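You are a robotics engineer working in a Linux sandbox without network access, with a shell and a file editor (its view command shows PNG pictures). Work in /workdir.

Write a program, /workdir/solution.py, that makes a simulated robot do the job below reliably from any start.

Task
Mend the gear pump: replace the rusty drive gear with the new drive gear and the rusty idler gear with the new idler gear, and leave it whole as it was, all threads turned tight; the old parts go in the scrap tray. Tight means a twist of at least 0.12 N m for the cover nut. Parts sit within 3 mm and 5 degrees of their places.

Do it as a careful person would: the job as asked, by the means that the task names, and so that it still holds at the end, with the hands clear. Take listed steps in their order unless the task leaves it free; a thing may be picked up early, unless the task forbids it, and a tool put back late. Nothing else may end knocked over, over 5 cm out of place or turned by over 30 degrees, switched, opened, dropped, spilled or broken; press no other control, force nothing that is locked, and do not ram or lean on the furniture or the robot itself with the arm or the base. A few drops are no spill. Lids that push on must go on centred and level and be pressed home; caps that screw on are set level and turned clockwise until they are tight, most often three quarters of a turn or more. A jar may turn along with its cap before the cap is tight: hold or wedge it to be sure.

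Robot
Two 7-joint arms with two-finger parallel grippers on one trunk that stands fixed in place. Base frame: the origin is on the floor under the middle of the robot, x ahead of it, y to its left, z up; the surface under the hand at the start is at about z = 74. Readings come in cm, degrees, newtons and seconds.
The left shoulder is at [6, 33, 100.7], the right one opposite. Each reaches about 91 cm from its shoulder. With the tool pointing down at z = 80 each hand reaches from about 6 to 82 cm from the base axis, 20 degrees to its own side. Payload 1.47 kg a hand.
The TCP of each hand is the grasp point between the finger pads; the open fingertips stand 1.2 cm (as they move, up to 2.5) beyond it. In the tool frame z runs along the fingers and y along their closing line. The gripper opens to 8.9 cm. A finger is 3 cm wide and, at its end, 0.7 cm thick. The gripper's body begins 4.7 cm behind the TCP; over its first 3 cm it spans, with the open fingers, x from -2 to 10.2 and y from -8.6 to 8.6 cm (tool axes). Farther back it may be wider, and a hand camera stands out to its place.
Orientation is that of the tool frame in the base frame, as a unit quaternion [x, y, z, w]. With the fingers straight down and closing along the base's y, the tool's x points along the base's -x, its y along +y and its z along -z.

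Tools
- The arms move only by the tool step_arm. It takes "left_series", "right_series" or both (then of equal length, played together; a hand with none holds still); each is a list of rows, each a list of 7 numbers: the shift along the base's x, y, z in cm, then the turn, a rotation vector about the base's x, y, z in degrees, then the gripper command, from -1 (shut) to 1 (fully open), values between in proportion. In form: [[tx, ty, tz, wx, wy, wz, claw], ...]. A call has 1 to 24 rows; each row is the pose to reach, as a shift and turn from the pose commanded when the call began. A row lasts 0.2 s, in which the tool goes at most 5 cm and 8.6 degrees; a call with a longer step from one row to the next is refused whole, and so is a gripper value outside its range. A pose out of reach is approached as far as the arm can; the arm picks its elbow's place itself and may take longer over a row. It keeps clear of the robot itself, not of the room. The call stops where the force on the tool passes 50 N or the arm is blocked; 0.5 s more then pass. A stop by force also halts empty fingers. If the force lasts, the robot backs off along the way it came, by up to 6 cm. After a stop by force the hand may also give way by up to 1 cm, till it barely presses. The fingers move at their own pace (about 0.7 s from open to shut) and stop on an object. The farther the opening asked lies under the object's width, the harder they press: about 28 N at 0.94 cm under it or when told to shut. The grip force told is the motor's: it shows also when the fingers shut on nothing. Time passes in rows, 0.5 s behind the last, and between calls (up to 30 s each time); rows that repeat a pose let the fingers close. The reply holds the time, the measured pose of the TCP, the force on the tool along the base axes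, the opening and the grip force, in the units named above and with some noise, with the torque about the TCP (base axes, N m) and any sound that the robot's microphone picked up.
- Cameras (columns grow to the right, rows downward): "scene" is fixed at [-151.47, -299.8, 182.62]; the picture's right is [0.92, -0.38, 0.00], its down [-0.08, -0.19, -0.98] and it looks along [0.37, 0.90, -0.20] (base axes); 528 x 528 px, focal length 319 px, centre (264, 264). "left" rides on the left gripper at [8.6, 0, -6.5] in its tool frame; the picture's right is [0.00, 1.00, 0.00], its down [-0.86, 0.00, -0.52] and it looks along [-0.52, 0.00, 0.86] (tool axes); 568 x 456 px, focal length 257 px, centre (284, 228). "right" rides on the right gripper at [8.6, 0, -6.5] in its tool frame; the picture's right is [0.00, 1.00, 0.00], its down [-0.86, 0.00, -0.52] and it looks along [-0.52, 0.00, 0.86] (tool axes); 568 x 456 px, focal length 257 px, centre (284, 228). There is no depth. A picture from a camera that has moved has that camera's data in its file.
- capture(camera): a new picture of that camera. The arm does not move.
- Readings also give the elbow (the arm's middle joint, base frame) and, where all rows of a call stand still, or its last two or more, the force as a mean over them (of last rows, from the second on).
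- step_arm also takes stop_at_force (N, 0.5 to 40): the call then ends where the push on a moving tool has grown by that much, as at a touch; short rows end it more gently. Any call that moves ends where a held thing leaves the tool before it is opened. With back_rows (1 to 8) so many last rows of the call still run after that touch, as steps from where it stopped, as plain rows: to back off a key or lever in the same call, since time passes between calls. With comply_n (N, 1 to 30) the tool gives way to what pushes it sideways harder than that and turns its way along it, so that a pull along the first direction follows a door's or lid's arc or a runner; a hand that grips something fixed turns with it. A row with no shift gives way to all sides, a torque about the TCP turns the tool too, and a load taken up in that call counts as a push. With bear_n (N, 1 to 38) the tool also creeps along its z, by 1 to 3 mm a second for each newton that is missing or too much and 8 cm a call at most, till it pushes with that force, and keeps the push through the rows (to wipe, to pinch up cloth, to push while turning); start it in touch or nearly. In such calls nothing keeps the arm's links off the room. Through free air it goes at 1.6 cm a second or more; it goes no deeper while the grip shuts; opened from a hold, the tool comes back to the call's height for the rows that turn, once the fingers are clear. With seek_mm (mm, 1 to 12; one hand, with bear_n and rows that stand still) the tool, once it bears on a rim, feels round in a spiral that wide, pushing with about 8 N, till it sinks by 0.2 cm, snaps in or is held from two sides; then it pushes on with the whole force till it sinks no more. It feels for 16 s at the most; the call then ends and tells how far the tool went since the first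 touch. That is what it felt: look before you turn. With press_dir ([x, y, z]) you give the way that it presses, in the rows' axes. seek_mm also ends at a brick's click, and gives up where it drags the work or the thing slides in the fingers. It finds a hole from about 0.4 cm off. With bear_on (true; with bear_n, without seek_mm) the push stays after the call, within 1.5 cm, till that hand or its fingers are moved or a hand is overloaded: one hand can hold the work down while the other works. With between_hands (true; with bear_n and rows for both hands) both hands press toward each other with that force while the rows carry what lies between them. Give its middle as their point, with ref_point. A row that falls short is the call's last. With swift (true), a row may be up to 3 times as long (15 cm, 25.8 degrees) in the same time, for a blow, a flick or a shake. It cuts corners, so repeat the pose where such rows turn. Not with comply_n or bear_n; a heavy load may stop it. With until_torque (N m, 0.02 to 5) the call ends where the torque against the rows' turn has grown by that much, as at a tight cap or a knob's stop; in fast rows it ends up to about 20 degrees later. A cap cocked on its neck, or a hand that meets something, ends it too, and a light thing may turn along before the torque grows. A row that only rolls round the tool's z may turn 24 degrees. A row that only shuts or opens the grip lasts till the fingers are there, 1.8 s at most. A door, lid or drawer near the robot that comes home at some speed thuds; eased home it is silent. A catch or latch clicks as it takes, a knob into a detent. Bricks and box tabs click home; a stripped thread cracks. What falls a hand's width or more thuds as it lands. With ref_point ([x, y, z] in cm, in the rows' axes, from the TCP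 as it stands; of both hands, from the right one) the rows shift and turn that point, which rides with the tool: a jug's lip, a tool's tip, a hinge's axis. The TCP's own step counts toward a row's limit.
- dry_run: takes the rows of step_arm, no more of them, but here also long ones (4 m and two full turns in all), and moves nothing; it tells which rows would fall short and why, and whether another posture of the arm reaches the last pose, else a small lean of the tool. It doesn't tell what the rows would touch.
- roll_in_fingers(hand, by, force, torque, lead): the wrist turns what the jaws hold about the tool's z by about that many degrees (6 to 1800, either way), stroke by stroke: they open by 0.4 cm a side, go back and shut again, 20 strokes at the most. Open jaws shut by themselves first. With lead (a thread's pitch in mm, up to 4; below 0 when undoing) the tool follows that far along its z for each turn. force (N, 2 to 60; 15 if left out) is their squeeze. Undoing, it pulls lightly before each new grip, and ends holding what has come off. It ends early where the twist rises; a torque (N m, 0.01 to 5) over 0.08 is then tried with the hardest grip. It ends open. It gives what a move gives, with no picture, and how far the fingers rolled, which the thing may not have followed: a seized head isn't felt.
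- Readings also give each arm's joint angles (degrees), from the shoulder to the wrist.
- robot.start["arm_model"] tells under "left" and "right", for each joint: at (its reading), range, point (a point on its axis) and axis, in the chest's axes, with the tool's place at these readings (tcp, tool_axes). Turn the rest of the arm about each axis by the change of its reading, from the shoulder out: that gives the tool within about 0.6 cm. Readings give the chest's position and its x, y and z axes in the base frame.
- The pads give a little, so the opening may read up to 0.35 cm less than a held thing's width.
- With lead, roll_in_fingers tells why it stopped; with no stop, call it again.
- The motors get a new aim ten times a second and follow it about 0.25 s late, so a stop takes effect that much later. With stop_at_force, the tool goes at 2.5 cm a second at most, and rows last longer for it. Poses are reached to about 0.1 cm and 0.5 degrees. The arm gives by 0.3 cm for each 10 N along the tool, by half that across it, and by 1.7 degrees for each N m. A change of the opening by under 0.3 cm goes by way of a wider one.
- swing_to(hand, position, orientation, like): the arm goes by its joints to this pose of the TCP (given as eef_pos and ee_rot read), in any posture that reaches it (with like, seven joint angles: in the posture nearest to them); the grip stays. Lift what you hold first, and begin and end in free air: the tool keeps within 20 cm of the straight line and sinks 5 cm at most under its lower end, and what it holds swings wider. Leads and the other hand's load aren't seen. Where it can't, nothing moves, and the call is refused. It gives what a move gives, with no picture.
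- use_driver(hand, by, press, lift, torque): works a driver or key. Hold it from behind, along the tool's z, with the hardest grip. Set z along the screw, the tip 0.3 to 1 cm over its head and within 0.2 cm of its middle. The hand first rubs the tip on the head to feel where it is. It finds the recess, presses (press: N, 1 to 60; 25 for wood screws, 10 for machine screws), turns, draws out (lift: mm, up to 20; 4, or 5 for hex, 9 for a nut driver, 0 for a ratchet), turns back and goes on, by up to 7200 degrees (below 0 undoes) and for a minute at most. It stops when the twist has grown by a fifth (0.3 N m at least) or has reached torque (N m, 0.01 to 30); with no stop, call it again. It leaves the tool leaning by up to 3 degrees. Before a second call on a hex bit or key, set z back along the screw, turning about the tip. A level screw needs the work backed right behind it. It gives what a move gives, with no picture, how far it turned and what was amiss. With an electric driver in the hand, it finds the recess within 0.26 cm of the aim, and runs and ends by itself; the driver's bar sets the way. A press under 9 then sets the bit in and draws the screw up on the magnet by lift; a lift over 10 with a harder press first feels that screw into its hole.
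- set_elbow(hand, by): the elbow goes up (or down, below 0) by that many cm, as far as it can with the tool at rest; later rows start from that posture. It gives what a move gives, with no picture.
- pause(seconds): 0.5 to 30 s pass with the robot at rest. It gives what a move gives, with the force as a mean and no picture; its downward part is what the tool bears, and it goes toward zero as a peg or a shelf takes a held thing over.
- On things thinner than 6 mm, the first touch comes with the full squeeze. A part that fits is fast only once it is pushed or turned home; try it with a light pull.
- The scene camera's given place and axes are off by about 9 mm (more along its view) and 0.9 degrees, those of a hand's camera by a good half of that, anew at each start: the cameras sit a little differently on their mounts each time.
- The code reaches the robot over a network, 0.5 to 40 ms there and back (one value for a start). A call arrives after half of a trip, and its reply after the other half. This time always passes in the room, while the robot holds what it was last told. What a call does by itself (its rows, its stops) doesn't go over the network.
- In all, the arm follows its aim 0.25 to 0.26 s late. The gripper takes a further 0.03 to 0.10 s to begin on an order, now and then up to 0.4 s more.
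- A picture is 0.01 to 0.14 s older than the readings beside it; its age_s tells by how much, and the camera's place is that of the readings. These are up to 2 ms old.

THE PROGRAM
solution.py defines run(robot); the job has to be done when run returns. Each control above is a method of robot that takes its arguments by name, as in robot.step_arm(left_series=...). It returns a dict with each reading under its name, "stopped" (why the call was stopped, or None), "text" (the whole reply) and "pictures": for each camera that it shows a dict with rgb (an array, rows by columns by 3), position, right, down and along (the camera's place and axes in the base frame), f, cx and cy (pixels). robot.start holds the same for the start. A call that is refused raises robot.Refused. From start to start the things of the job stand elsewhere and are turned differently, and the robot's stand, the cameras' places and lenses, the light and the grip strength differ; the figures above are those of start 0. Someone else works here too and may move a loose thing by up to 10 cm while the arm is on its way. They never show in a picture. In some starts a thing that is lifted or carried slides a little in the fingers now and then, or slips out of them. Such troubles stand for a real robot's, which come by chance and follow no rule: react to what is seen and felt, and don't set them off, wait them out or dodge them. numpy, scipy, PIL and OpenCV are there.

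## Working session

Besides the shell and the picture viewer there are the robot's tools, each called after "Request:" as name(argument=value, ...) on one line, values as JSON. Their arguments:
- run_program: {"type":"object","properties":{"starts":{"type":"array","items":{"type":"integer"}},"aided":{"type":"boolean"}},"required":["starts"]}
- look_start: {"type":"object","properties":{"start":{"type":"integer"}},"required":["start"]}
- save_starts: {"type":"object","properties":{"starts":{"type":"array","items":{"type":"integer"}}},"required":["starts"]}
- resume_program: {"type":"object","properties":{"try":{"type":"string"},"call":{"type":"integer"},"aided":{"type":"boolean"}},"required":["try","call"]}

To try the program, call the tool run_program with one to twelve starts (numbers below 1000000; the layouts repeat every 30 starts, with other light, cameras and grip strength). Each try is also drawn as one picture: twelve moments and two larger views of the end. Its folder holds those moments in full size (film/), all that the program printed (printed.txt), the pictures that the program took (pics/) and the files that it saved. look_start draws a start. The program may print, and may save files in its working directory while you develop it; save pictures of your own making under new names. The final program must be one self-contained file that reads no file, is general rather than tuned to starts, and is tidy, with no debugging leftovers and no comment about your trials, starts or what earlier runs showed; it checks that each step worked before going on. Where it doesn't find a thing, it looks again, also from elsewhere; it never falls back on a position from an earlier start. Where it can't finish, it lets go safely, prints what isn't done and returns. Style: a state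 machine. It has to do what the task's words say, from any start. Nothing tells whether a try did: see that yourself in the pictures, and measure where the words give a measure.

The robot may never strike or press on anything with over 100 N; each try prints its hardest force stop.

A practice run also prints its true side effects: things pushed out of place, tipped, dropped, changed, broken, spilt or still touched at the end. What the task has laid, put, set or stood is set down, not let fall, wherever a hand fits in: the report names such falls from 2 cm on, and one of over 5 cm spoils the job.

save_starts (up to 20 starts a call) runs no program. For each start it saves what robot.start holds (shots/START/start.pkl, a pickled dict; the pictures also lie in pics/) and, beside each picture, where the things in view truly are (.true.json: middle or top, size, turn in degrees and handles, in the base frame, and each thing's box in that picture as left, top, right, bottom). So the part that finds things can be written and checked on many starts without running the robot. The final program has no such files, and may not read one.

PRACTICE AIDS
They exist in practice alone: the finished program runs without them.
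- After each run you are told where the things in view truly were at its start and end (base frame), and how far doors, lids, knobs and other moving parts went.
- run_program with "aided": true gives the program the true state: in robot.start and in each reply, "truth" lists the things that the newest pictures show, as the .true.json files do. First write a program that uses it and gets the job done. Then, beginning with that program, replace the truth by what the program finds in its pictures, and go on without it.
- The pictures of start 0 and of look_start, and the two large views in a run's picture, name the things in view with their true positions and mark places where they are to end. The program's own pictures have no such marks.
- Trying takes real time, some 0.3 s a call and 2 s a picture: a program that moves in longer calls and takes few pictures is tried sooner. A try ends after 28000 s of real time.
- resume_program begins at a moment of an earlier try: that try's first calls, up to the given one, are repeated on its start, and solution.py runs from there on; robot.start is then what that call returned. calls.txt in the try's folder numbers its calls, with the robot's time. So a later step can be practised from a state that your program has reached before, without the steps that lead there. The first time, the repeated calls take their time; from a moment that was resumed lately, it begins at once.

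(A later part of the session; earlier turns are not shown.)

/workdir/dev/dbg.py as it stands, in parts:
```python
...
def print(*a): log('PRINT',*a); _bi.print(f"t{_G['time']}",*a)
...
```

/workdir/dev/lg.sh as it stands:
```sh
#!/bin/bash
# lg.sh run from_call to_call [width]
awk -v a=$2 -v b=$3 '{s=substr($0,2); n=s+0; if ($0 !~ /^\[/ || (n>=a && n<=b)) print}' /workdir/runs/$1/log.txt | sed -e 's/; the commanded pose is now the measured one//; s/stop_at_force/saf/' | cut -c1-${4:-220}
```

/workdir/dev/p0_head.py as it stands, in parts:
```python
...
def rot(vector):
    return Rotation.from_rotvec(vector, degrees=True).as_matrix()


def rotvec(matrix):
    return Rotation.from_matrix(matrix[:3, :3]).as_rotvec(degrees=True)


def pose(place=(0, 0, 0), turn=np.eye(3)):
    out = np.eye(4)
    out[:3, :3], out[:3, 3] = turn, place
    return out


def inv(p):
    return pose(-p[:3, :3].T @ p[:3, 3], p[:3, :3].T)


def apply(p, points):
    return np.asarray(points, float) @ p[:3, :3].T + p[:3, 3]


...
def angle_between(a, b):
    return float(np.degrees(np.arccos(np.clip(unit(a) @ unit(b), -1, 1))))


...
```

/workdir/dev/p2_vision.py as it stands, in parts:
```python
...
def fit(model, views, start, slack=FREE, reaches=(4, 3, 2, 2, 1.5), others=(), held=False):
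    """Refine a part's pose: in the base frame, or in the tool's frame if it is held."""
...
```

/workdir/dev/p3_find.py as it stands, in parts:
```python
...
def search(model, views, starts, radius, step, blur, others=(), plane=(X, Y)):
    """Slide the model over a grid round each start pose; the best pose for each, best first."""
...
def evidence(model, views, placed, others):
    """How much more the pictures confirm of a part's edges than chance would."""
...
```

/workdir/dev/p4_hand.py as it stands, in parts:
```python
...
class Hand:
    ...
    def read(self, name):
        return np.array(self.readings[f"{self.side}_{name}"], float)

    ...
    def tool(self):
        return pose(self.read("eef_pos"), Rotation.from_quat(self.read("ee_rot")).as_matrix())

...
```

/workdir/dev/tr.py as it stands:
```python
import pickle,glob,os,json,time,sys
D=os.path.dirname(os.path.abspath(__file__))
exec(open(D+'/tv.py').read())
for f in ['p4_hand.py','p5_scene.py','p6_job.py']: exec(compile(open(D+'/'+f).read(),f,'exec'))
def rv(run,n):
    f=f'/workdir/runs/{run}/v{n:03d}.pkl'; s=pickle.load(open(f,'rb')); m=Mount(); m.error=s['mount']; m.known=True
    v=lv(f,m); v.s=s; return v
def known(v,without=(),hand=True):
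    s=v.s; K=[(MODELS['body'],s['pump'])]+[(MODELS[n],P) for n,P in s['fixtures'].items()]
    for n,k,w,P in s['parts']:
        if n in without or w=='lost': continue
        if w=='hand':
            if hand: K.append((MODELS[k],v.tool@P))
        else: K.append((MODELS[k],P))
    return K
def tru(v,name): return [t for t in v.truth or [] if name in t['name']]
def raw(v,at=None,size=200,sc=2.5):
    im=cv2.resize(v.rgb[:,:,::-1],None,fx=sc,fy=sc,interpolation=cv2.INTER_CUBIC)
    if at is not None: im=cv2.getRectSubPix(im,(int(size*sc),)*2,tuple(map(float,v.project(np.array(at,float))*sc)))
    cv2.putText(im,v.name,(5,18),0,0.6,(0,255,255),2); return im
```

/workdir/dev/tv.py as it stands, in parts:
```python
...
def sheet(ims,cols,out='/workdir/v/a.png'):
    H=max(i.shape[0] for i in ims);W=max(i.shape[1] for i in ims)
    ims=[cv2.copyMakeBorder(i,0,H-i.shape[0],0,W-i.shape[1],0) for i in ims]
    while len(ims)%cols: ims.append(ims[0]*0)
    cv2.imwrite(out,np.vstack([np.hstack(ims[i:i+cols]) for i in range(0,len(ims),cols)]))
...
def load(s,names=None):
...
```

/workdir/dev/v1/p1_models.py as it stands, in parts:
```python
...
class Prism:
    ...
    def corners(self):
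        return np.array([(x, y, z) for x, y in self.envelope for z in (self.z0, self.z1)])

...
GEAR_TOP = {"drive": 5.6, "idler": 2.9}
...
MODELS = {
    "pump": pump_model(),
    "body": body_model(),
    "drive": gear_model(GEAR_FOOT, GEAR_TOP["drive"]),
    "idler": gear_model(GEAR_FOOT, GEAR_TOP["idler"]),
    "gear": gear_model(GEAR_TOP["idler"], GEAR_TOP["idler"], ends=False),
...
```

```bash
cd /workdir/dev; ./lg.sh 016_start18 385 470 200 | grep -v "LOOK"
```

```text
[385 t 702.1 r1189]    step_ l n2  [51.57 25.95 76.93] F [0.05, -0.22, -0.04] T [0.01, 0.01, 0.0] op 3.19 0.1 j [-2, 19, 11, 130, -7, 32, 75] 
[385 t 702.1 r1189] PRINT In pick_up: the fingers shut to 0.0 cm on the cover nut, not to 1.7
[385 t 702.1 r1189] STATE recover cover nut
[386 t 703.2 r1191]    step_ l n2  [51.43 26.03 83.98] F [0.2, 0.2, -0.8] T [0.0, 0.01, -0.01] op 3.19 0.0 j [-3, 9, 12, 129, -3, 42, 72] 
[386 t 703.2 r1191] STATE pick_up cover nut
[388 t 704.5 r1192]    step_ l n1  [51.36 26.08 82.33] F [0.7, 0.5, 0.2] T [0.01, 0.02, 0.01] op 8.84 0.0 j [-3, 11, 12, 130, -4, 40, 72] 
[388 t 704.5 r1192]   GRIP left width 1.7 mounts True lean in part 0 twist,lean 70.0 0.0 gaps 0.39
[390 t 705.5 r1194]   REFIT cover nut  score 0.06 change [ 0.42 -0.93  0.  ] [ 0.   0.  10.5] mid [51.96 25.03 74.84] y-108.6 t0.1 TRUE [51.0, 14.3, 83.7] y14.0 t0 | [60.4, 30.2, 74.7] y89.0 t0 0.1s
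[390 t 705.5 r1194] PRINT In pick_up: the cover nut is not where it was
[390 t 705.5 r1194] STATE recover cover nut
[391 t 706.7 r1195]    step_ l n2  [51.53 26.05 88.89] F [-1.4, -0.3, 0.6] T [-0.02, 0.0, 0.03] op 8.86 0.2 j [-3, 4, 12, 126, -1, 50, 70] 
[391 t 706.7 r1195] STATE hunt cover nut
[393 t 708.3 r1196]    step_ l n4  [51.61 26.02 91.04] F [-0.2, -0.8, -1.4] T [0.03, -0.01, 0.01] op 8.86 0.1 j [-5, 2, 14, 124, -1, 54, 15] 
[397 t 712.1 r1200]    step_ l n7  [48.26 26.46 90.71] F [-0.1, 0.1, -0.4] T [-0.01, 0.02, 0.03] op 8.84 0.0 j [-1, -13, 10, 146, 4, 32, -78] 
[401 t 716.9 r1206]    step_ l n12  [51.54 25.93 91.2 ] F [0.1, 0.3, 0.6] T [0.0, -0.01, -0.01] op 8.84 0.1 j [-23, 2, 32, 124, -2, 54, 136] 
[403 t 717.9 r1209]   FIND_NUT [48.73 27.65 74.94] [69.7 68.6 68.6] 0.14 TRUE [51.0, 14.3, 83.7] y14.0 t0 | [60.4, 30.2, 74.7] y89.0 t0 1.5s
[403 t 717.9 r1209]   EXAMINE [51.54 25.96 74.09] 4.0 False [('cover nut', 'lost')]
[403 t 717.9 r1209]   STRANGERS [[60.5, 30.0], [58.0, -5.0]] 0.1s
[405 t 721.8 r1213]    step_ l n8  [60.53 30.11 89.58] F [0.4, -0.2, 0.3] T [0.05, 0.0, -0.02] op 8.84 0.1 j [-31, 23, 38, 105, -16, 58, 26] 
[409 t 725.2 r1217]    step_ l n8  [57.55 30.14 89.19] F [-0.2, 0.5, -0.4] T [-0.01, 0.01, -0.01] op 8.84 0.0 j [-55, 10, 59, 128, -17, 32, -63] 
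[413 t 729.5 r1221]    step_ l n13  [60.51 30.02 89.63] F [0.4, 0.2, 0.3] T [-0.03, 0.0, -0.01] op 8.84 0.0 j [-21, 20, 28, 105, -11, 57, 143] 
[415 t 730.5 r1224]   FIND_NUT [60.4  30.18 74.08] [-0.  -0.   2.2] 0.56 TRUE [51.0, 14.3, 83.7] y14.0 t0 | [60.4, 30.2, 74.7] y89.0 t0 1.0s
[415 t 730.5 r1224]   EXAMINE [60.5  30.   74.09] 2.5 True [('cover nut', 'loose')]
[415 t 730.5 r1224] STATE pick_up cover nut
[417 t 735.4 r1228]    step_ l n16  [58.55 31.12 82.14] F [-0.4, -0.4, 0.4] T [-0.01, -0.03, -0.05] op 8.84 0.0 j [-71, 50, 62, 147, -8, -30, -54] 
[418 t 736.9 r1229]    set_e l n0 {'by': 15} [58.54 31.15 82.1 ] F [0.7, 0.2, 0.0] T [0.02, 0.03, 0.05] op 8.84 0.0 j [-46, 35, 29, 142, -44, -39, -9] 
[418 t 736.9 r1229]   GRIP left width 1.85 mounts False lean in part 55 twist,lean -26.0 55.0 gaps 0.09
[420 t 737.9 r1231]   REFIT cover nut  score 0.55 change [ 0.03  0.04 -0.  ] [-0.  -0.  -2.6] mid [60.43 30.22 74.83] y-0.4 t0.0 TRUE [51.0, 14.3, 83.7] y14.0 t0 | [60.4, 30.2, 74.7] y89.0 t0 0.1s
[421 t 739.3 r1232]    step_ l n1  [58.69 31.23 81.06] F [-0.1, 0.0, 0.3] T [0.04, 0.01, -0.02] op 3.37 0.1 j [-48, 38, 29, 139, -49, -38, -9] 
[422 t 741.8 r1235]    step_ l n10 {'saf': 6} [58.67 31.16 76.65] F [-0.7, -0.7, 2.4] T [-0.02, 0.0, -0.03] op 3.37 0.2 j [-43, 46, 25, 137, -45, -42, -16] 
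[423 t 743.5 r1237]    step_ l n2  [58.74 31.25 76.66] F [-0.46, -0.02, 3.66] T [-0.02, -0.05, -0.02] op 1.98 28.0 j [-43, 46, 25, 137, -45, -42, -16] 
[424 t 744.5 r1238]    step_ l n2 {'saf': 15} [58.68 31.24 77.45] F [-0.2, -0.6, 0.1] T [0.0, 0.0, 0.01] op 1.98 27.7 j [-44, 45, 26, 138, -45, -41, -14] 
[424 t 744.5 r1238] STATE set_aside cover nut
[426 t 749.2 r1245]    step_ l n12  [34.73  8.96 90.2 ] F [-0.1, -0.7, -0.1] T [-0.02, -0.01, -0.03] op 0.0 21.4 j [32, -10, 28, 179, 30, -44, -1] stopped in row 12 (left hand): the held thing left th
[426 t 749.2 r1245] PRINT In set_aside: the cover nut slipped out of the fingers
[426 t 749.2 r1245] STATE recover cover nut
[427 t 750.5 r1246]    step_ l n2  [34.74  8.96 90.2 ] F [-0.09, 0.17, 0.25] T [0.0, 0.0, 0.06] op 3.23 0.0 j [32, -10, 28, 179, 30, -44, -1]  heard=thud
[427 t 750.5 r1246] STATE hunt cover nut
[429 t 753.1 r1249]    step_ l n10  [42.5  13.59 91.18] F [-0.6, 0.5, -0.7] T [0.01, 0.0, 0.01] op 8.88 0.1 j [-10, -8, 37, 134, 6, 53, 40] 
[433 t 756.9 r1253]    step_ l n7  [39.7  15.03 90.62] F [0.1, 0.1, -0.3] T [-0.01, 0.01, -0.01] op 8.88 0.0 j [8, -23, 21, 154, 14, 34, -56] 
[437 t 760.4 r1257]    step_ l n9  [36.91 16.39 89.4 ] F [0.0, -0.2, -0.5] T [0.01, 0.04, 0.02] op 8.88 0.1 j [0, -39, 40, 169, 58, 21, 36] 
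[438 t 761.5 r1258]    set_e l n0 {'by': 15} [36.9  16.42 89.37] F [0.5, -1.3, 1.1] T [0.0, 0.03, 0.01] op 8.88 0.2 j [16, -34, 21, 172, 34, 13, 52] 
[440 t 762.6 r1261]   FIND_NUT [46.08 14.05 74.94] [69.  69.7 69.7] 0.35 TRUE [51.0, 14.3, 83.7] y14.0 t0 1.5s
[440 t 762.6 r1262]   FIND_NUT [46.1  13.21 75.94] [71.3 66.  66. ] 0.28 TRUE [51.0, 14.3, 83.7] y14.0 t0 1.4s
[440 t 762.6 r1264]   FIND_NUT [44.63 10.84 83.84] [57.1 85.5 85.5] 0.21 TRUE [51.0, 14.3, 83.7] y14.0 t0 1.4s
[440 t 762.6 r1265]   REFIT cover nut seated score 0.14 change [ 0.   -0.   -0.04] [-0.   0.  -2.5] mid [50.96  2.69 83.69] y-2.7 t0.0 TRUE [51.0, 14.3, 83.7] y14.0 t0 1.0s
[440 t 762.6 r1266]   REFIT cover nut seated score 0.13 change [ 0.  -0.  -0.4] [  0.    0.  -22.8] mid [50.96  2.69 84.04] y-22.9 t0.0 TRUE [51.0, 14.3, 83.7] y14.0 t0 1.0s
[440 t 762.6 r1267]   REFIT cover nut seated score 0.07 change [-0.   -0.   -0.02] [ 0.  -0.  -0.1] mid [50.96  2.69 85.12] y-0.2 t0.0 TRUE [51.0, 14.3, 83.7] y14.0 t0 1.0s
[440 t 762.6 r1267]   EXAMINE [42.44 13.5  74.09] 4.0 False [('cover nut', 'lost')]
[440 t 762.6 r1267]   STRANGERS [[26.5, 21.0], [26.5, 33.0], [57.5, -4.0], [60.5, 51.5]] 0.1s
[442 t 773.6 r1273]    step_ l n11  [26.61 21.02 89.64] F [0.1, -0.3, 0.0] T [-0.03, 0.01, -0.02] op 8.88 0.0 j [34, -46, -4, 166, -3, 60, -43] 
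[446 t 777.3 r1277]    step_ l n8  [23.96 22.39 89.25] F [0.4, -0.1, 0.4] T [-0.05, -0.01, -0.01] op 8.88 0.1 j [53, -85, -28, 181, -34, 70, 69] 
[447 t 778.1 r1278]    set_e l n0 {'by': 15} [23.97 22.41 89.23] F [0.0, -0.2, -0.2] T [0.02, 0.01, 0.02] op 8.88 0.0 j [53, -84, -27, 181, -34, 70, 69] 
[450 t 779.2 r1281]    dry {'stopped': None, 'text': 'left hand would fall short: row 8, 9, 10, 11 (row 8: joint 2, 4 at its end (1 is at the shoulder); short by 0.9 cm and 6.0 degrees; n
[451 t 779.2 r1281]    dry {'stopped': None, 'text': 'left hand would fall short: row 10, 11, 12, 13 (row 10: joint 2, 4 at its end (1 is at the shoulder); short by 0.4 cm and 3.0 degrees
[452 t 779.2 r1282]    dry {'stopped': None, 'text': "left hand would fall short: row 4, 5, 6, 7, 8, 9, 10, 11, 12, 13, 14, 15 (row 4: the arm would meet the robot's body; short by 1.1 cm
[453 t 779.2 r1283]    dry {'stopped': None, 'text': "left hand would fall short: row 11, 12, 13, 14, 15, 16, 17 (row 11: the arm would meet the robot's body; short by 1.0 cm and 6.0 degr
[454 t 779.2 r1283]    dry {'stopped': None, 'text': "left hand would fall short: row 4, 5, 6, 7, 8, 9, 10, 11, 12, 13, 14, 15, 16, 17, 18, 19 (row 4: the arm would meet the robot's body;
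[455 t 779.2 r1285]    dry {'stopped': None, 'text': "left hand would fall short: row 4, 5, 6, 7, 8, 9, 10, 11, 12, 13, 14, 15, 16, 17, 18, 19, 20, 21, 22, 23 (row 4: the arm would meet t
[456 t 779.2 r1285]    dry {'stopped': None, 'text': 'left hand would fall short: row 6, 7, 8, 9 (row 6: joint 2, 4 at its end (1 is at the shoulder); short by 0.9 cm and 6.0 degrees; no 
[457 t 779.2 r1286]    dry {'stopped': None, 'text': 'left hand would fall short: row 8, 9, 10, 11 (row 8: joint 2, 4 at its end (1 is at the shoulder); short by 0.5 cm and 3.0 degrees; n
[458 t 779.2 r1286]    dry {'stopped': None, 'text': 'left hand would fall short: row 4, 5, 6, 7, 8, 9, 10, 11, 12, 13 (row 4: joint 4 at its end (1 is at the shoulder); short by 1.1 cm a
[459 t 779.2 r1287]    dry {'stopped': None, 'text': "left hand would fall short: row 7, 8, 9, 10, 11, 12, 13, 14, 15 (row 7: the arm would meet the robot's body; short by 0.0 cm and 8.0 
[460 t 779.2 r1287]    dry {'stopped': None, 'text': "left hand would fall short: row 4, 5, 6, 7, 8, 9, 10, 11, 12, 13, 14, 15, 16, 17 (row 4: the arm would meet the robot's body; short b
[461 t 779.2 r1288]    dry {'stopped': None, 'text': "left hand would fall short: row 4, 5, 6, 7, 8, 9, 10, 11, 12, 13, 14, 15, 16, 17, 18, 19, 20, 21 (row 4: the arm would meet the robot
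[463 t 782.2 r1291]    step_ l n10  [24.02 22.51 89.16] F [-0.3, 0.0, 0.0] T [-0.01, -0.02, 0.0] op 8.88 0.2 j [79, -104, -46, 177, -58, 95, -60] 
[464 t 783.4 r1292]    set_e l n0 {'by': 15} [23.98 22.52 89.16] F [0.6, -0.9, 0.0] T [-0.01, 0.03, 0.02] op 8.88 0.0 j [53, -85, -28, 181, -34, 71, -81] 
[466 t 784.5 r1295]   FIND_NUT [24.03 21.49 74.94] [74.4 60.7 60.7] 0.12 TRUE [51.0, 14.3, 83.7] y14.0 t0 1.0s
[466 t 784.5 r1295]   EXAMINE [26.5  21.   74.09] 2.5 False [('cover nut', 'lost')]
[468 t 789.0 r1299]    step_ l n11  [57.37 -4.   89.79] F [-1.2, 0.7, -0.5] T [-0.04, -0.07, -0.02] op 8.88 0.0 j [66, 43, -44, 78, 30, 70, -121] 
[469 t 790.1 r1300]    set_e l n0 {'by': 15} [57.39 -4.01 89.74] F [0.6, -0.5, -0.5] T [-0.02, 0.05, 0.02] op 8.88 0.2 j [53, 38, -24, 78, 16, 67, -114] 
```

```bash
cd /workdir/dev; n=$(grep -m1 "fell 1.4" ../runs/016_start22/log.txt | cut -c2-4); ./lg.sh 016_start22 $((n-12)) $((n+6)) 190 | grep -v LOOK; for r in 22 5; do echo; n=$(grep -m1 "nut does not go home" ../runs/016_start$r/log.txt | cut -c2-4); ./lg.sh 016_start$r $((n-12)) $((n+12)) 250 | grep -v LOOK | sed 's/ j \[[^]]*\]//'; done
```

```text
[229 t 440.8 r 899]    step_ l n1  [40.83 -8.43 86.52] F [-1.4, -0.2, -0.9] T [0.02, 0.03, -0.01] op 2.87 0.1 j [40, 21, 11, 108, -4, 53, 52] 
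[230 t 443.4 r 902]    step_ l n10 {'saf': 6} [40.83 -8.42 82.16] F [-0.1, -0.4, -0.2] T [-0.01, -0.01, 0.03] op 2.87 0.0 j [40, 25, 10, 110, -6, 47, 53] 
[231 t 444.5 r 903]    step_ l n2  [40.83 -8.41 82.15] F [-0.37, 0.24, -0.12] T [0.03, 0.0, 0.04] op 1.36 28.5 j [40, 25, 10, 110, -6, 47, 53] 
[232 t 445.4 r 905]    step_ l n2 {'saf': 15} [40.9  -8.4  83.07] F [0.0, 0.4, -2.5] T [0.03, -0.01, 0.0] op 1.36 27.6 j [40, 24, 10, 109, -5, 48, 53] 
[232 t 445.4 r 905] STATE mount new drive gear
[234 t 447.4 r 908]    step_ l n6  [50.72  0.78 95.41] F [0.7, -0.1, -2.4] T [-0.06, 0.02, -0.02] op 1.36 27.9 j [31, 17, 5, 97, -1, 67, 49] 
[236 t 448.4 r 910]   REFIT new drive gear held score 0.54 change [ 0.09 -0.   -0.07] [-0.1  0.3 -1.9] mid [50.73  0.74 92.19] y29.7 t0.6 TRUE [50.8, 0.8, 92.0] y0.0 t1 0.1s
[236 t 448.4 r 910]   PLACE [50.92  0.33 79.59] tilt 0 twist,lean 51.0 1.0 cam -0.0
[237 t 449.7 r 912]    step_ l n2  [50.72  0.62 89.04] F [0.4, 0.3, -2.0] T [0.01, 0.0, 0.0] op 1.36 28.2 j [31, 21, 5, 103, -2, 58, 50] 
[238 t 452.5 r 917]    step_ l n21 {'saf': 4} [50.83  0.44 86.53] F [1.0, -2.8, -0.4] T [-0.11, -0.11, 0.02] op 1.36 28.0 j [31, 23, 5, 104, -2, 54, 50] stopped in row 11 (left hand): FORCE;
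[239 t 472.1 r 947]    step_ l n2 {'bear_n': 8, 'seek_mm': 4, 'press_dir': [0, 0, -1]} [51.01  0.37 83.68] F [0.49, -1.22, 4.81] T [-0.24, 0.13, 0.04] op 1.36 27.6 j [31, 26, 5, 105, -1, 51,
[240 t 474.1 r 950]    step_ l n2  [50.98  0.36 83.68] F [-0.28, -0.37, -0.55] T [0.01, -0.04, -0.02] op 2.92 0.1 j [31, 26, 5, 105, -1, 51, 51] 
[241 t 475.2 r 951]    step_ l n2  [51.64  1.53 89.63] F [0.7, -0.2, 0.3] T [0.02, -0.01, -0.01] op 2.92 0.0 j [30, 21, 5, 102, -1, 59, 50] 
[241 t 475.2 r 951] PRINT In mount: the left hand fell 1.4 cm and 1 degrees short (None)
[241 t 475.2 r 951] STATE recover new drive gear
[242 t 475.9 r 952]    step_ l n1  [51.51  1.51 90.13] F [0.6, 0.1, 0.6] T [0.0, -0.02, 0.01] op 2.92 0.1 j [30, 20, 5, 102, -1, 60, 51] 
[242 t 475.9 r 952] STATE pick_up new idler gear
[244 t 478.5 r 954]    step_ l n8  [ 48.25 -25.29  82.74] F [0.5, 0.4, -1.1] T [-0.03, 0.0, -0.01] op 8.89 0.0 j [57, 50, 2, 70, -24, 50, 76] 
[244 t 478.5 r 954]   GRIP left width 4.0 mounts False lean in part 105 twist,lean 57.0 21.0 gaps 0.75
[246 t 479.6 r 956]   REFIT new idler gear  score 0.52 change [-0.06  0.06  0.  ] [-0.  -0.  -1.3] mid [ 48.89 -24.86  76.53] y-156.8 t126.0 TRUE [49.0, -24.8, 76.5] y-97.0 t126 0.1s
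[247 t 481.0 r 958]    step_ l n1  [ 48.28 -25.19  81.92] F [-0.5, -0.3, -0.4] T [-0.03, 0.0, 0.0] op 5.46 0.0 j [57, 51, 2, 71, -25, 48, 75] 

[344 t 661.5 r1246]   REFIT cover nut  score 0.62 change [-0.21 -0.1  -0.  ] [ 0.  -0.   1.7] mid [36.24  3.48 74.84] y-148.0 t0.0 TRUE [36.4, 3.5, 74.7] y60.0 t0 | [51.5, 17.1, 74.7] y28.0 t0 0.1s
[345 t 662.9 r1247]    step_ l n1  [36.35  3.4  81.45] F [0.5, 0.5, -0.7] T [0.03, 0.03, 0.01] op 3.18 0.1 
[346 t 665.4 r1249]    step_ l n10 {'saf': 6} [36.21  3.53 77.  ] F [-0.8, 0.6, 0.4] T [0.06, -0.03, 0.03] op 3.18 0.1 
[347 t 666.5 r1251]    step_ l n2  [36.23  3.54 76.94] F [0.05, 0.03, 0.02] T [0.02, 0.01, 0.01] op 1.73 27.8 
[348 t 667.5 r1252]    step_ l n2 {'saf': 15} [36.31  3.43 77.84] F [0.3, -0.5, 0.0] T [0.02, 0.0, 0.05] op 1.73 27.7 
[348 t 667.5 r1252] STATE mount cover nut
[350 t 669.6 r1256]    step_ l n7  [51.07  4.36 90.35] F [0.1, 0.4, -0.5] T [0.0, -0.02, 0.02] op 1.68 28.0 
[352 t 670.6 r1258]   REFIT cover nut held score 0.59 change [-0.1   0.    0.11] [0.  1.6 0. ] mid [50.99  4.44 88.15] y-149.7 t1.6 TRUE [51.1, 4.3, 88.2] y60.0 t0 | [51.5, 17.1, 74.7] y28.0 t0 0.0s
[352 t 670.6 r1258]   PLACE [50.92  4.33 82.99] tilt 0 twist,lean -58.0 0.0 cam -0.0
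[353 t 671.5 r1259]    step_ l n1  [51.11  4.37 89.65] F [-0.3, -0.4, -0.3] T [0.04, 0.0, 0.02] op 1.68 28.0 
[354 t 674.2 r1263]    step_ l n13 {'saf': 4} [50.91  4.3  87.17] F [-0.3, 0.6, 0.1] T [-0.02, -0.02, 0.02] op 1.68 28.0 stopped in row 11 (left hand): FORCE; lies on the row's line, as far along as the tool got
[355 t 682.3 r1276]    step_ l n2 {'bear_n': 8, 'seek_mm': 4, 'press_dir': [0, 0, -1]} [51.06  4.4  86.76] F [0.28, 1.4, 7.43] T [-0.01, 0.01, 0.01] op 1.68 28.3 stopped in row 2 (left hand): it sank and bears again,
[356 t 684.0 r1279]    step_ l n6 {'saf': 4} [51.07  4.35 87.69] F [0.5, -0.3, -0.6] T [0.01, 0.0, -0.01] op 1.68 27.8 
[356 t 684.0 r1279] PRINT In mount: the cover nut does not go home
[356 t 684.0 r1279] STATE recover cover nut
[357 t 685.8 r1281]    step_ l n6 {'saf': 15} [50.97  4.48 90.35] F [-0.3, 0.0, -0.6] T [0.02, 0.02, 0.0] op 1.68 28.2 
[357 t 685.8 r1281] STATE mount cover nut
[359 t 686.6 r1283]    step_ l n1  [50.82  4.38 90.35] F [-0.3, -0.1, -0.1] T [0.03, -0.01, 0.0] op 1.68 28.1 
[361 t 687.6 r1285]   REFIT cover nut held score 0.59 change [-0.11  0.    0.12] [0.  1.6 0. ] mid [50.75  4.49 88.13] y-150.2 t1.8 TRUE [50.8, 4.4, 88.2] y60.0 t0 | [51.5, 17.1, 74.7] y28.0 t0 0.0s
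[361 t 687.6 r1285]   PLACE [50.92  4.33 82.99] tilt 0 twist,lean -58.0 0.0 cam -0.0
[362 t 688.5 r1286]    step_ l n1  [50.83  4.42 89.73] F [-0.7, 0.1, 0.3] T [-0.02, -0.02, 0.03] op 1.68 28.1 
[363 t 691.4 r1290]    step_ l n13 {'saf': 4} [50.97  4.4  86.78] F [0.6, 0.5, -0.4] T [0.02, -0.02, -0.02] op 1.68 27.7 stopped in row 12 (left hand): FORCE; lies on the row's line, as far along as the tool got
[364 t 692.4 r1291]    step_ l n6 {'saf': 4} [50.97  4.4  86.78] F [0.5, 0.0, -0.5] T [-0.04, -0.04, -0.02] op 1.68 28.3 stopped in row 2 (left hand): FORCE; lies on the row's line, as far along as the tool got
[365 t 693.5 r1292]    step_ l n2  [50.97  4.4  86.78] F [-0.02, -0.09, -0.08] T [0.03, -0.02, 0.01] op 3.24 0.1 
[365 t 693.5 r1292] STATE tighten cover nut
[366 t 694.3 r1292]    step_ l n1  [50.8   4.43 90.19] F [0.3, -0.8, 0.8] T [-0.02, -0.02, 0.01] op 3.24 0.0 
[368 t 696.7 r1295]    step_ l n9  [50.85  4.37 92.11] F [0.3, 0.6, 0.0] T [0.05, -0.03, 0.01] op 8.8 0.0 

[320 t 606.7 r1124]   REFIT cover nut  score 0.70 change [-0.04 -0.02  0.  ] [ 0.  -0.   0.7] mid [36.45 16.93 74.84] y150.9 t0.2 TRUE [51.0, 19.3, 83.7] y14.0 t0 | [36.5, 17.0, 74.7] y0.0 t0 0.0s
[321 t 609.0 r1125]    step_ l n1  [36.34 16.98 81.51] F [0.2, -0.1, 0.0] T [-0.03, 0.02, 0.0] op 3.14 0.0 
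[322 t 611.7 r1128]    step_ l n10 {'saf': 6} [36.54 17.01 76.91] F [-0.2, -0.1, 0.2] T [0.02, 0.01, 0.0] op 3.14 0.1 
[323 t 613.0 r1129]    step_ l n2  [36.51 17.03 76.86] F [0.28, 0.06, -0.04] T [-0.01, 0.02, 0.0] op 1.67 22.9 
[324 t 614.1 r1131]    step_ l n2 {'saf': 15} [36.46 16.94 77.94] F [0.2, 1.2, 0.0] T [-0.05, -0.03, 0.0] op 1.67 22.7 
[324 t 614.1 r1131] STATE mount cover nut
[326 t 617.3 r1136]    step_ l n7  [51.21  7.9  90.5 ] F [-0.1, 0.1, -0.1] T [0.03, 0.01, 0.01] op 1.67 23.0 
[328 t 618.5 r1139]   REFIT cover nut held score 0.58 change [-0.07 -0.02  0.14] [-0.1  2.1 -0. ] mid [51.01  7.74 88.32] y150.3 t2.1 TRUE [51.0, 19.3, 83.7] y14.0 t0 | [51.2, 7.9, 88.4] y0.0 t0 0.0s
[328 t 618.5 r1139]   PLACE [50.98  7.67 82.99] tilt 0 twist,lean 59.0 0.0 cam -0.0
[329 t 620.6 r1142]    step_ l n1  [51.1   7.82 89.72] F [-0.5, -0.7, 0.6] T [-0.02, -0.02, -0.02] op 1.67 22.9 
[330 t 623.5 r1146]    step_ l n14 {'saf': 4} [51.09  7.66 87.01] F [-1.5, 0.1, -0.6] T [-0.01, -0.06, 0.01] op 1.67 23.0 stopped in row 11 (left hand): FORCE; lies on the row's line, as far along as the tool got
[331 t 630.2 r1157]    step_ l n2 {'bear_n': 8, 'seek_mm': 4, 'press_dir': [0, 0, -1]} [50.95  7.72 86.7 ] F [-1.82, 1.12, 6.94] T [0.01, -0.02, 0.01] op 1.67 23.6 stopped in row 2 (left hand): it sank and bears again,
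[332 t 632.1 r1160]    step_ l n6 {'saf': 4} [50.91  7.84 87.6 ] F [0.2, 0.9, 0.2] T [0.0, 0.01, 0.0] op 1.67 23.6 
[332 t 632.1 r1160] PRINT In mount: the cover nut does not go home
[332 t 632.1 r1160] STATE recover cover nut
[333 t 634.0 r1163]    step_ l n6 {'saf': 15} [50.87  7.72 90.39] F [0.9, -0.3, -0.3] T [-0.01, 0.01, 0.01] op 1.67 22.6 
[333 t 634.0 r1163] STATE mount cover nut
[335 t 635.2 r1166]    step_ l n1  [51.05  7.78 90.29] F [0.6, -0.6, -0.9] T [-0.01, 0.0, 0.0] op 1.67 23.0 
[337 t 636.4 r1169]   REFIT cover nut held score 0.56 change [-0.05 -0.02  0.12] [-0.1  1.9 -0. ] mid [50.81  7.61 88.2 ] y149.8 t1.8 TRUE [51.0, 19.3, 83.7] y14.0 t0 | [51.0, 7.7, 88.3] y0.0 t0 0.0s
[337 t 636.4 r1169]   PLACE [50.98  7.67 82.99] tilt 0 twist,lean 59.0 0.0 cam -0.0
[338 t 637.7 r1171]    step_ l n1  [50.93  7.75 89.68] F [0.8, 0.6, -0.7] T [0.0, 0.03, 0.0] op 1.67 22.4 
[339 t 640.9 r1176]    step_ l n14 {'saf': 4} [51.04  7.71 86.69] F [-0.2, -0.1, 0.3] T [0.02, 0.0, -0.04] op 1.67 22.9 stopped in row 12 (left hand): FORCE; lies on the row's line, as far along as the tool got
[340 t 642.9 r1179]    step_ l n6 {'saf': 4} [51.04  7.71 86.69] F [0.5, 0.1, -0.8] T [-0.02, -0.02, 0.01] op 1.67 22.9 stopped in row 3 (left hand): FORCE; lies on the row's line, as far along as the tool got
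[341 t 644.2 r1180]    step_ l n2  [51.03  7.72 86.7 ] F [-0.22, -0.04, -0.22] T [-0.01, -0.01, 0.03] op 3.22 0.0 
[341 t 644.2 r1180] STATE tighten cover nut
[342 t 645.2 r1182]    step_ l n1  [50.94  7.81 90.11] F [0.0, 1.0, 0.0] T [0.01, 0.01, 0.0] op 3.22 0.1 
[344 t 646.9 r1184]    step_ l n4  [50.76  7.79 92.32] F [-0.6, -0.1, 0.2] T [0.03, -0.01, -0.01] op 8.89 0.0 
[344 t 646.9 r1184]   GRIP left width 1.7 mounts True lean in part 0 twist,lean 119.0 0.0 gaps 0.75
```

```bash
cd /workdir/dev; ./lg.sh 016_start7 262 345 230 | grep -v "LOOK " | sed 's/ j \[[^]]*\]//' | grep -v "step_ . n[0-9]*  \[" ; ./lg.sh 016_start18 470 570 200 | grep -v "LOOK\|step_\|dry\|set_e\|seated" | tail -12
```

```text
[263 t 486.0 r 929]    set_e l n0 {'by': 15} [56.14 -1.75 95.54] F [-0.4, 0.0, -2.2] T [0.06, 0.03, -0.03] op 1.38 24.0 
[265 t 487.0 r 932]   REFIT new idler gear held score 0.60 change [-0.01 -0.03 -0.15] [-0.5 -2.7  0.3] mid [56.13 -3.06 91.16] y75.4 t2.6 TRUE [56.1, -3.1, 91.0] y105.0 t2 0.1s
[265 t 487.0 r 932]   PLACE [55.98 -3.26 79.61] tilt 0 twist,lean 125.0 45.0 cam -0.7
[267 t 491.1 r 937]    step_ l n21 {'saf': 4} [55.99 -1.89 86.06] F [-0.1, 0.4, -1.9] T [0.03, 0.01, -0.02] op 1.38 24.3 stopped in row 12 (left hand): FORCE; lies on the row's line, as far alon
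[268 t 509.9 r 974]    step_ l n2 {'bear_n': 8, 'seek_mm': 4, 'press_dir': [0, 0, -1]} [55.96 -1.95 83.34] F [0.03, -0.89, 5.12] T [-0.07, -0.05, -0.01] op 1.38 23.8 
[272 t 513.8 r 980]   REFIT new idler gear seated score 0.71 change [-0.01  0.   -0.03] [-0.  -0.  -1.5] mid [55.97 -3.26 79.08] y73.7 t0.0 TRUE [56.0, -3.3, 79.0] y103.0 t0 0.6s
[272 t 513.8 r 980] STATE pick_up wear plate
[275 t 519.3 r 983]    set_e l n0 {'by': 15} [ 40.97 -10.1   81.48] F [0.0, 0.1, 1.1] T [0.03, -0.03, 0.01] op 8.89 0.0 
[275 t 519.3 r 983]   GRIP left width 5.6 mounts True lean in part 0 twist,lean 21.0 0.0 gaps 0.49
[277 t 520.3 r 985]   REFIT wear plate  score 0.60 change [ 0.05  0.03 -0.02] [-0.  -0.   0.4] mid [41.11 -9.99 74.49] y60.3 t0.2 TRUE [41.1, -10.1, 74.4] y-30.0 t0 0.1s
[279 t 524.5 r 989]    step_ l n10 {'saf': 6} [41.14 -9.96 76.6 ] F [-0.4, -0.5, 2.0] T [0.07, 0.0, 0.03] op 7.13 0.1 stopped in row 10 (left hand): FORCE; lies on the row's line, as far along 
[281 t 528.7 r 995] PRINT In pick_up: the fingers shut to 0.0 cm on the wear plate, not to 5.6
[281 t 528.7 r 995] STATE recover wear plate
[282 t 529.8 r 996] STATE pick_up wear plate
[285 t 532.0 r 998]    set_e l n0 {'by': 15} [ 41.16 -10.09  81.9 ] F [-0.3, 0.0, 0.3] T [0.01, -0.02, 0.04] op 8.89 0.0 
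[285 t 532.0 r 998]   GRIP left width 5.6 mounts True lean in part 0 twist,lean 21.0 0.0 gaps 0.48
[287 t 533.0 r1000]   REFIT wear plate  score 0.07 change [ 0.07 -0.05  0.  ] [0.  0.  0.4] mid [ 41.19 -10.04  74.49] y60.7 t0.2 TRUE [37.3, -5.4, 74.4] y-42.0 t0 0.1s
[287 t 533.0 r1000] PRINT In pick_up: the wear plate is not where it was
[287 t 533.0 r1000] STATE recover wear plate
[288 t 534.3 r1001] STATE hunt wear plate
[291 t 536.2 r1004]    set_e l n0 {'by': 15} [ 41.32 -10.05  90.91] F [0.1, 0.5, 0.4] T [-0.01, -0.01, 0.03] op 8.89 0.1 
[296 t 540.4 r1009]    set_e l n0 {'by': 15} [41.26 -9.86 90.93] F [-0.1, 0.6, 1.6] T [-0.03, -0.01, -0.02] op 8.89 0.1 
[301 t 545.3 r1014]    set_e l n0 {'by': 15} [41.29 -9.97 91.09] F [-1.0, 0.1, -0.3] T [0.0, -0.05, 0.01] op 8.89 0.0 
[303 t 546.3 r1017]   FIND_FLAT [37.29 -5.37 74.05] [-0.  -0.  48.2] 0.66 TRUE [37.3, -5.4, 74.4] y-42.0 t0 2.2s
[303 t 546.3 r1017]   EXAMINE [41.11 -9.98 74.11] 4.0 True [('wear plate', 'loose')]
[303 t 546.3 r1017] STATE pick_up wear plate
[306 t 552.4 r1023]    set_e l n0 {'by': 15} [37.27 -5.38 81.74] F [-0.4, 0.2, 0.0] T [0.05, -0.06, 0.0] op 8.89 0.1 
[306 t 552.4 r1023]   GRIP left width 5.6 mounts True lean in part 0 twist,lean 9.0 0.0 gaps 0.44
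[308 t 553.4 r1025]   REFIT wear plate  score 0.61 change [-0.01  0.06 -0.01] [-0.  -0.   0.2] mid [37.28 -5.31 74.44] y48.4 t0.0 TRUE [37.3, -5.4, 74.4] y-42.0 t0 0.1s
[310 t 557.4 r1029]    step_ l n10 {'saf': 6} [37.54 -5.17 76.51] F [-0.5, 0.9, 4.4] T [0.17, -0.15, 0.03] op 7.16 1.2 
[312 t 559.7 r1033]    step_ l n2 {'saf': 15} [37.57 -5.36 77.22] F [1.0, -0.2, -3.2] T [0.02, -0.02, 0.06] op 5.54 24.5 
[312 t 559.7 r1033] STATE mount wear plate
[315 t 563.4 r1039]    set_e l n0 {'by': 15} [56.04 -1.65 90.36] F [0.6, 0.0, -4.4] T [-0.03, -0.02, 0.02] op 5.54 23.8 
[317 t 564.4 r1041]   REFIT wear plate held score 0.56 change [-0.04 -0.04  0.02] [-0.1  0.8 -0.1] mid [56.09 -1.32 87.95] y0.1 t0.7 TRUE [56.1, -1.4, 88.0] y-90.0 t1 0.0s
[317 t 564.4 r1041]   PLACE [55.98 -1.46 80.61] tilt 0 twist,lean -55.0 0.0 cam 0.0
[319 t 567.9 r1047]    step_ l n24 {'saf': 4} [56.12 -1.72 87.71] F [-0.4, -0.9, -4.4] T [-0.03, 0.02, 0.03] op 5.54 23.7 stopped in row 11 (left hand): FORCE; lies on the row's line, as far al
[320 t 571.9 r1054]    step_ l n2 {'bear_n': 6, 'seek_mm': 4, 'press_dir': [0, 0, -1]} [56.08 -1.8  85.47] F [-1.03, 0.41, -1.67] T [-0.05, -0.02, 0.03] op 0.01 19.1 stopped in row 2 (left hand
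[320 t 571.9 r1054] PRINT In mount: the wear plate slipped out of the fingers
[320 t 571.9 r1054] STATE recover wear plate
[322 t 573.9 r1057] STATE hunt wear plate
[325 t 576.6 r1060]    set_e l n0 {'by': 15} [56.02 -1.19 94.  ] F [-0.4, -1.0, -0.4] T [0.0, 0.0, 0.01] op 8.88 0.1 
[330 t 581.5 r1065]    set_e l n0 {'by': 15} [55.98 -1.34 94.02] F [-0.3, 0.0, -0.1] T [0.01, 0.01, -0.02] op 8.88 0.1 
[336 t 585.4 r1076]   FIND_COCKED [ 68.43 -11.35  74.2 ] [-0.5  8.1  7. ] 0.15 TRUE [56.0, -1.4, 80.9] y-90.0 t0 3.4s
[336 t 585.4 r1076]   FIND_FLAT [66.5  -8.8  74.11] [-0. -0.  7.] 0.11 TRUE [56.0, -1.4, 80.9] y-90.0 t0 5.5s
[336 t 585.4 r1077]   REFIT wear plate seated score 0.60 change [ 0.04  0.02 -0.01] [0.2 0.1 0.1] mid [56.02 -1.44 81.  ] y0.1 t0.2 TRUE [56.0, -1.4, 80.9] y-90.0 t0 1.0s
[336 t 585.4 r1083]   FIND_COCKED [56.03 -1.43 80.6 ] [0.4 0.2 0.2] 0.61 TRUE [56.0, -1.4, 80.9] y-90.0 t0 6.4s
[336 t 585.4 r1083]   EXAMINE [55.98 -1.46 74.11] 4.0 True [('wear plate', 'pump')]
[336 t 585.4 r1083] STATE pick_up pump cover
[339 t 602.2 r1095]    set_e l n0 {'by': 15} [49.94 21.44 81.84] F [0.1, -0.2, -0.1] T [0.01, 0.02, -0.01] op 8.88 0.1 
[339 t 602.2 r1095]   GRIP left width 5.6 mounts True lean in part 0 twist,lean 45.0 0.0 gaps 0.5
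[341 t 603.2 r1097]   REFIT pump cover  score 0.50 change [ 0.01  0.05 -0.01] [ 0.   0.  -0.8] mid [49.95 21.51 74.9 ] y-60.7 t0.1 TRUE [50.0, 21.4, 75.0] y-150.0 t0 0.1s
[343 t 606.7 r1100]    step_ l n10 {'saf': 6} [49.99 21.48 76.47] F [0.1, 0.2, -0.2] T [0.02, 0.0, -0.02] op 7.07 0.1 
[345 t 610.5 r1106]    step_ l n2 {'saf': 15} [49.99 21.6  77.38] F [-0.4, -0.9, -2.7] T [-0.02, -0.02, 0.02] op 5.66 23.4 
[345 t 610.5 r1106] STATE mount pump cover
[567 t 905.8 r1438]   EXAMINE [57.   -7.   74.09] 2.5 True [('cover nut', 'loose')]
[567 t 905.8 r1438] STATE pick_up cover nut
[567 t 905.8 r1438] PRINT In pick_up: no hand has a clear way there
[567 t 905.8 r1438] STATE recover cover nut
[568 t 907.7 r1440] STATE pick_up cover nut
[568 t 907.7 r1440] PRINT In pick_up: no hand has a clear way there
[568 t 907.7 r1440] STATE recover cover nut
[568 t 907.7 r1440] STATE pick_up cover nut
[568 t 907.7 r1440] PRINT In pick_up: no hand has a clear way there
[568 t 907.7 r1440] STATE finish cover nut
[568 t 907.7 r1440] STATE recover cover nut
[570 t 911.9 r1443] PRINT Not done: cover nut to the pump.
```

```bash
cd /workdir/dev; cat > t44.py <<'E'
exec(open('/workdir/dev/tr.py').read())
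def held_views(runs):
    for run in runs:
        for f in sorted(glob.glob(f'/workdir/runs/{run}/v*.pkl')):
            s=pickle.load(open(f,'rb'))
            h=[p for p in s['parts'] if p[2]=='hand']
            if h and s['opening']<7: yield run,int(f[-7:-4]),h[0]
def wide(v,kind,P,pinch_h):
    m=MODELS[kind]; pinch=pose(apply(P,Z*pinch_h)); isg=kind in GEAR_TOP
    pitched=[v.tool@pinch@pose(turn=rot(Y*a))@inv(pinch)@P for a in range(-72,73,6)]
    rough=search(m,[v],pitched,1.2,0.12,1.5,plane=v.tool[:3,(0,2)].T)[:6]
    out=[]
    for st in [P]+[inv(v.tool)@p for p in rough]:
        spin=0.5+6*np.abs(st[:3,2])*isg
        Q,s=fit(m,[v],st,(0.5,0.03,0.5,spin[0],10,spin[2]),(3,2,2,1.5),held=True)
        out.append((Q,s,evidence(m,[v],v.tool@Q,())))
    return out
if __name__=='__main__' or True:
  for run,n,(name,kind,_,P) in held_views(['016_start2','016_start7','016_start22','015_start1']):
    if kind not in GEAR_TOP: continue
    v=rv(run,n); T=tru(v,name); c=(MODELS[kind].corners[:,2].min()+MODELS[kind].corners[:,2].max())/2
    out=wide(v,kind,P,2.3 if v.opening<3 else -0.3)
    def d(Q):
        W=v.tool@Q; return f"{rotvec(Q@inv(P))[1]:4.0f} t{angle_between(W[:3,2],Z):3.0f} e{np.linalg.norm(apply(W,Z*c)-T[0]['centre']) if T else -1:.1f}"
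    print(run[4:],n,name[:9],'Ttilt',T[0]['tilt'] if T else None,'|',' | '.join(f"{'*' if o is out[0] else ''}{d(o[0])} {o[1]:.2f} {o[2]:3.0f}" for o in sorted(out,key=lambda o:-o[2])[:4]))
E
python3 -c "__file__='/workdir/dev/t44.py'; exec(open(__file__).read())"
```

```text
start2 23 rusty dri Ttilt 54 |   -4 t 54 e0.1 0.39  31 |   -3 t 55 e0.2 0.37  30 | *  -3 t 54 e0.1 0.38  30 |   -3 t 55 e0.2 0.36  29
start2 24 rusty dri Ttilt 57 |   -0 t 57 e0.0 0.41  36 |   -0 t 58 e0.1 0.41  34 | *  -0 t 58 e0.1 0.41  34 |   -3 t 55 e0.2 0.36  26
start2 26 rusty idl Ttilt 56 | *  -2 t 57 e0.2 0.43  30 |   63 t122 e2.8 0.36  30 |   -0 t 58 e0.4 0.41  28 |   -1 t 57 e0.3 0.39  26
start2 29 new drive Ttilt 0 | *  -0 t  0 e0.1 0.49  45 |   -0 t  0 e0.1 0.48  45 |   -2 t  2 e0.1 0.46  40 |    6 t  6 e0.5 0.38  30
start2 32 new idler Ttilt 91 | *   0 t 90 e0.1 0.52  70 |    0 t 90 e0.1 0.52  70 |    6 t 96 e0.2 0.39  48 |   -6 t 84 e0.3 0.28  15
start2 37 new idler Ttilt 31 |  -33 t 33 e1.3 0.28  13 |    6 t  6 e0.5 0.27  12 |  -24 t 24 e0.9 0.24   5 |   -6 t  6 e1.7 0.24   4
start2 38 new idler Ttilt 46 |   15 t 15 e2.5 0.44  44 |    6 t  6 e1.3 0.29  11 |   -6 t  6 e0.5 0.16  -6 |   61 t 61 e3.9 0.16  -9
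start2 39 new idler Ttilt 29 |   -8 t 82 e1.6 0.30  13 |  -60 t 30 e0.2 0.24   3 |  -54 t 36 e0.9 0.22   1 |   65 t155 e4.0 0.17  -4
start2 40 new idler Ttilt 35 |  -59 t 31 e0.9 0.24   3 |  -57 t 33 e1.1 0.23   2 |  -50 t 40 e0.7 0.22  -0 |  -40 t 50 e0.3 0.18  -5
start2 41 new idler Ttilt 35 |  -50 t 40 e0.7 0.30  14 |  -65 t 25 e0.7 0.22   3 |  -58 t 32 e0.9 0.23   2 |  -46 t 44 e0.5 0.20  -1
start7 24 rusty dri Ttilt 58 | *   1 t 59 e0.0 0.46  37 |    1 t 59 e0.0 0.46  37 |    1 t 59 e0.1 0.45  35 |   -2 t 56 e0.1 0.44  34
start7 26 rusty idl Ttilt 58 | *   0 t 59 e0.1 0.42  32 |    1 t 60 e0.1 0.38  28 |    1 t 59 e0.2 0.36  27 |   -4 t 54 e0.1 0.36  22
start7 29 new drive Ttilt 0 |   -3 t  3 e0.2 0.50  48 | *  -0 t  0 e0.1 0.47  48 |    0 t  0 e0.3 0.48  47 |    3 t  3 e0.3 0.39  38
start7 32 new idler Ttilt 91 | *   0 t 90 e0.1 0.60  70 |    0 t 91 e0.1 0.60  70 |  -61 t 29 e1.1 0.54  64 |    4 t 94 e0.1 0.50  55
start7 37 new idler Ttilt 2 |   -3 t  3 e0.2 0.60  74 | *  -1 t  1 e0.1 0.54  69 |   -1 t  1 e0.2 0.52  65 |    8 t  8 e0.2 0.46  60
start22 25 rusty dri Ttilt 58 |    0 t 57 e0.1 0.50  51 | *   0 t 57 e0.1 0.50  51 |    1 t 58 e0.1 0.50  50 |   -2 t 55 e0.2 0.48  45
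start22 27 rusty idl Ttilt 59 |    2 t 59 e0.1 0.43  41 | *   2 t 59 e0.1 0.43  41 |    2 t 59 e0.1 0.43  41 |    8 t 65 e0.2 0.38  34
start22 30 new drive Ttilt 1 |   -2 t  3 e0.2 0.55  51 | *   0 t  1 e0.2 0.54  49 |    0 t  1 e0.2 0.54  49 |    3 t  2 e0.3 0.49  47
start22 32 new idler Ttilt 89 |   -1 t 89 e0.2 0.56  66 |    1 t 90 e0.2 0.55  66 | *   1 t 90 e0.2 0.56  66 |    1 t 90 e0.2 0.55  66
start22 37 new idler Ttilt 16 |  -16 t 16 e0.1 0.62  80 |  -16 t 16 e0.1 0.61  80 |  -16 t 16 e0.1 0.61  79 |  -23 t 22 e0.3 0.49  55
start22 38 new idler Ttilt 0 | *   0 t  0 e0.2 0.58  73 |    0 t  0 e0.2 0.58  73 |    0 t  0 e0.2 0.57  72 |   25 t 25 e0.3 0.42  49
start1 23 rusty dri Ttilt 58 | *   1 t 58 e0.1 0.47  41 |    1 t 58 e0.1 0.47  41 |    1 t 59 e0.1 0.46  40 |    1 t 59 e0.1 0.46  40
start1 25 rusty idl Ttilt 51 |   -6 t 52 e0.1 0.45  34 |   -6 t 52 e0.2 0.45  33 | *  -6 t 52 e0.2 0.45  33 |   -9 t 49 e0.2 0.42  28
start1 26 rusty idl Ttilt 57 |   69 t127 e3.1 0.48  56 |    0 t 58 e0.1 0.47  36 | *  -0 t 58 e0.1 0.46  35 |   -3 t 55 e0.1 0.44  32
start1 29 new drive Ttilt 1 | *  -0 t  1 e0.1 0.50  53 |   -0 t  1 e0.1 0.50  53 |   -2 t  3 e0.2 0.50  51 |    1 t  1 e0.1 0.48  49
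start1 32 new idler Ttilt 90 | *  -1 t 89 e0.2 0.57  67 |   -1 t 89 e0.2 0.57  67 |   -3 t 88 e0.3 0.55  65 |    1 t 91 e0.3 0.55  63
start1 37 new idler Ttilt 1 |   -2 t  2 e0.1 0.56  68 | *  -0 t  1 e0.1 0.52  65 |   -0 t  1 e0.2 0.51  63 |   -4 t  4 e0.2 0.50  59
```

```bash
cd /workdir/dev; cat > t45.py <<'E'
exec(open('/workdir/dev/tr.py').read())
import base64,zlib
ims=[]
for run in ('016_start18','016_start2','016_start10'):
    f=sorted(glob.glob(f'/workdir/runs/{run}/s*.b64'))[0]
    d=pickle.loads(zlib.decompress(base64.b64decode(open(f).read())))
    im=cv2.resize(np.dstack([np.minimum(d['bare'].astype(int)*3+60*(d['bare']>0),255)]*3).astype(np.uint8),None,fx=2.4,fy=2.4,interpolation=0)
    for x in range(20,95,10): cv2.putText(im,str(x),(0,int((x-20)*4.8)+5),0,0.4,(0,255,255))
    for y in range(-50,55,10): cv2.putText(im,str(y),(int((y+55)*4.8)-8,355),0,0.4,(0,255,255))
    ims.append(im)
n=len(glob.glob('/workdir/runs/016_start18/v*.pkl'))
ims.append(raw(rv('016_start18',n),(57,-7,75),size=220,sc=2.4))
ims.append(raw(rv('016_start28',14),(45,-30.7,76),size=220,sc=2.4))
ims.append(raw(rv('016_start28',15),(45,-30.7,76),size=220,sc=2.4))
sheet(ims,3)
E
python3 -c "__file__='/workdir/dev/t45.py'; exec(open(__file__).read())"; grep FIND_NUT ../runs/016_start18/log.txt | tail -3 | cut -c1-120
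```

```text
[527 t 862.0 r1386]   FIND_NUT [ 38.23 -17.65  74.83] [90.  -1.5 -1.5] 0.28 TRUE [51.0, 14.3, 83.7] y14.0 t0 1.7s
[527 t 862.0 r1388]   FIND_NUT [ 38.48 -17.62  75.23] [90.   0.2  0.2] 0.30 TRUE [51.0, 14.3, 83.7] y14.0 t0 1.7s
[567 t 905.8 r1438]   FIND_NUT [57.73 -5.37 74.94] [  0.5 127.1 127. ] 0.36 TRUE [51.0, 14.3, 83.7] y14.0 t0 1.1s
```

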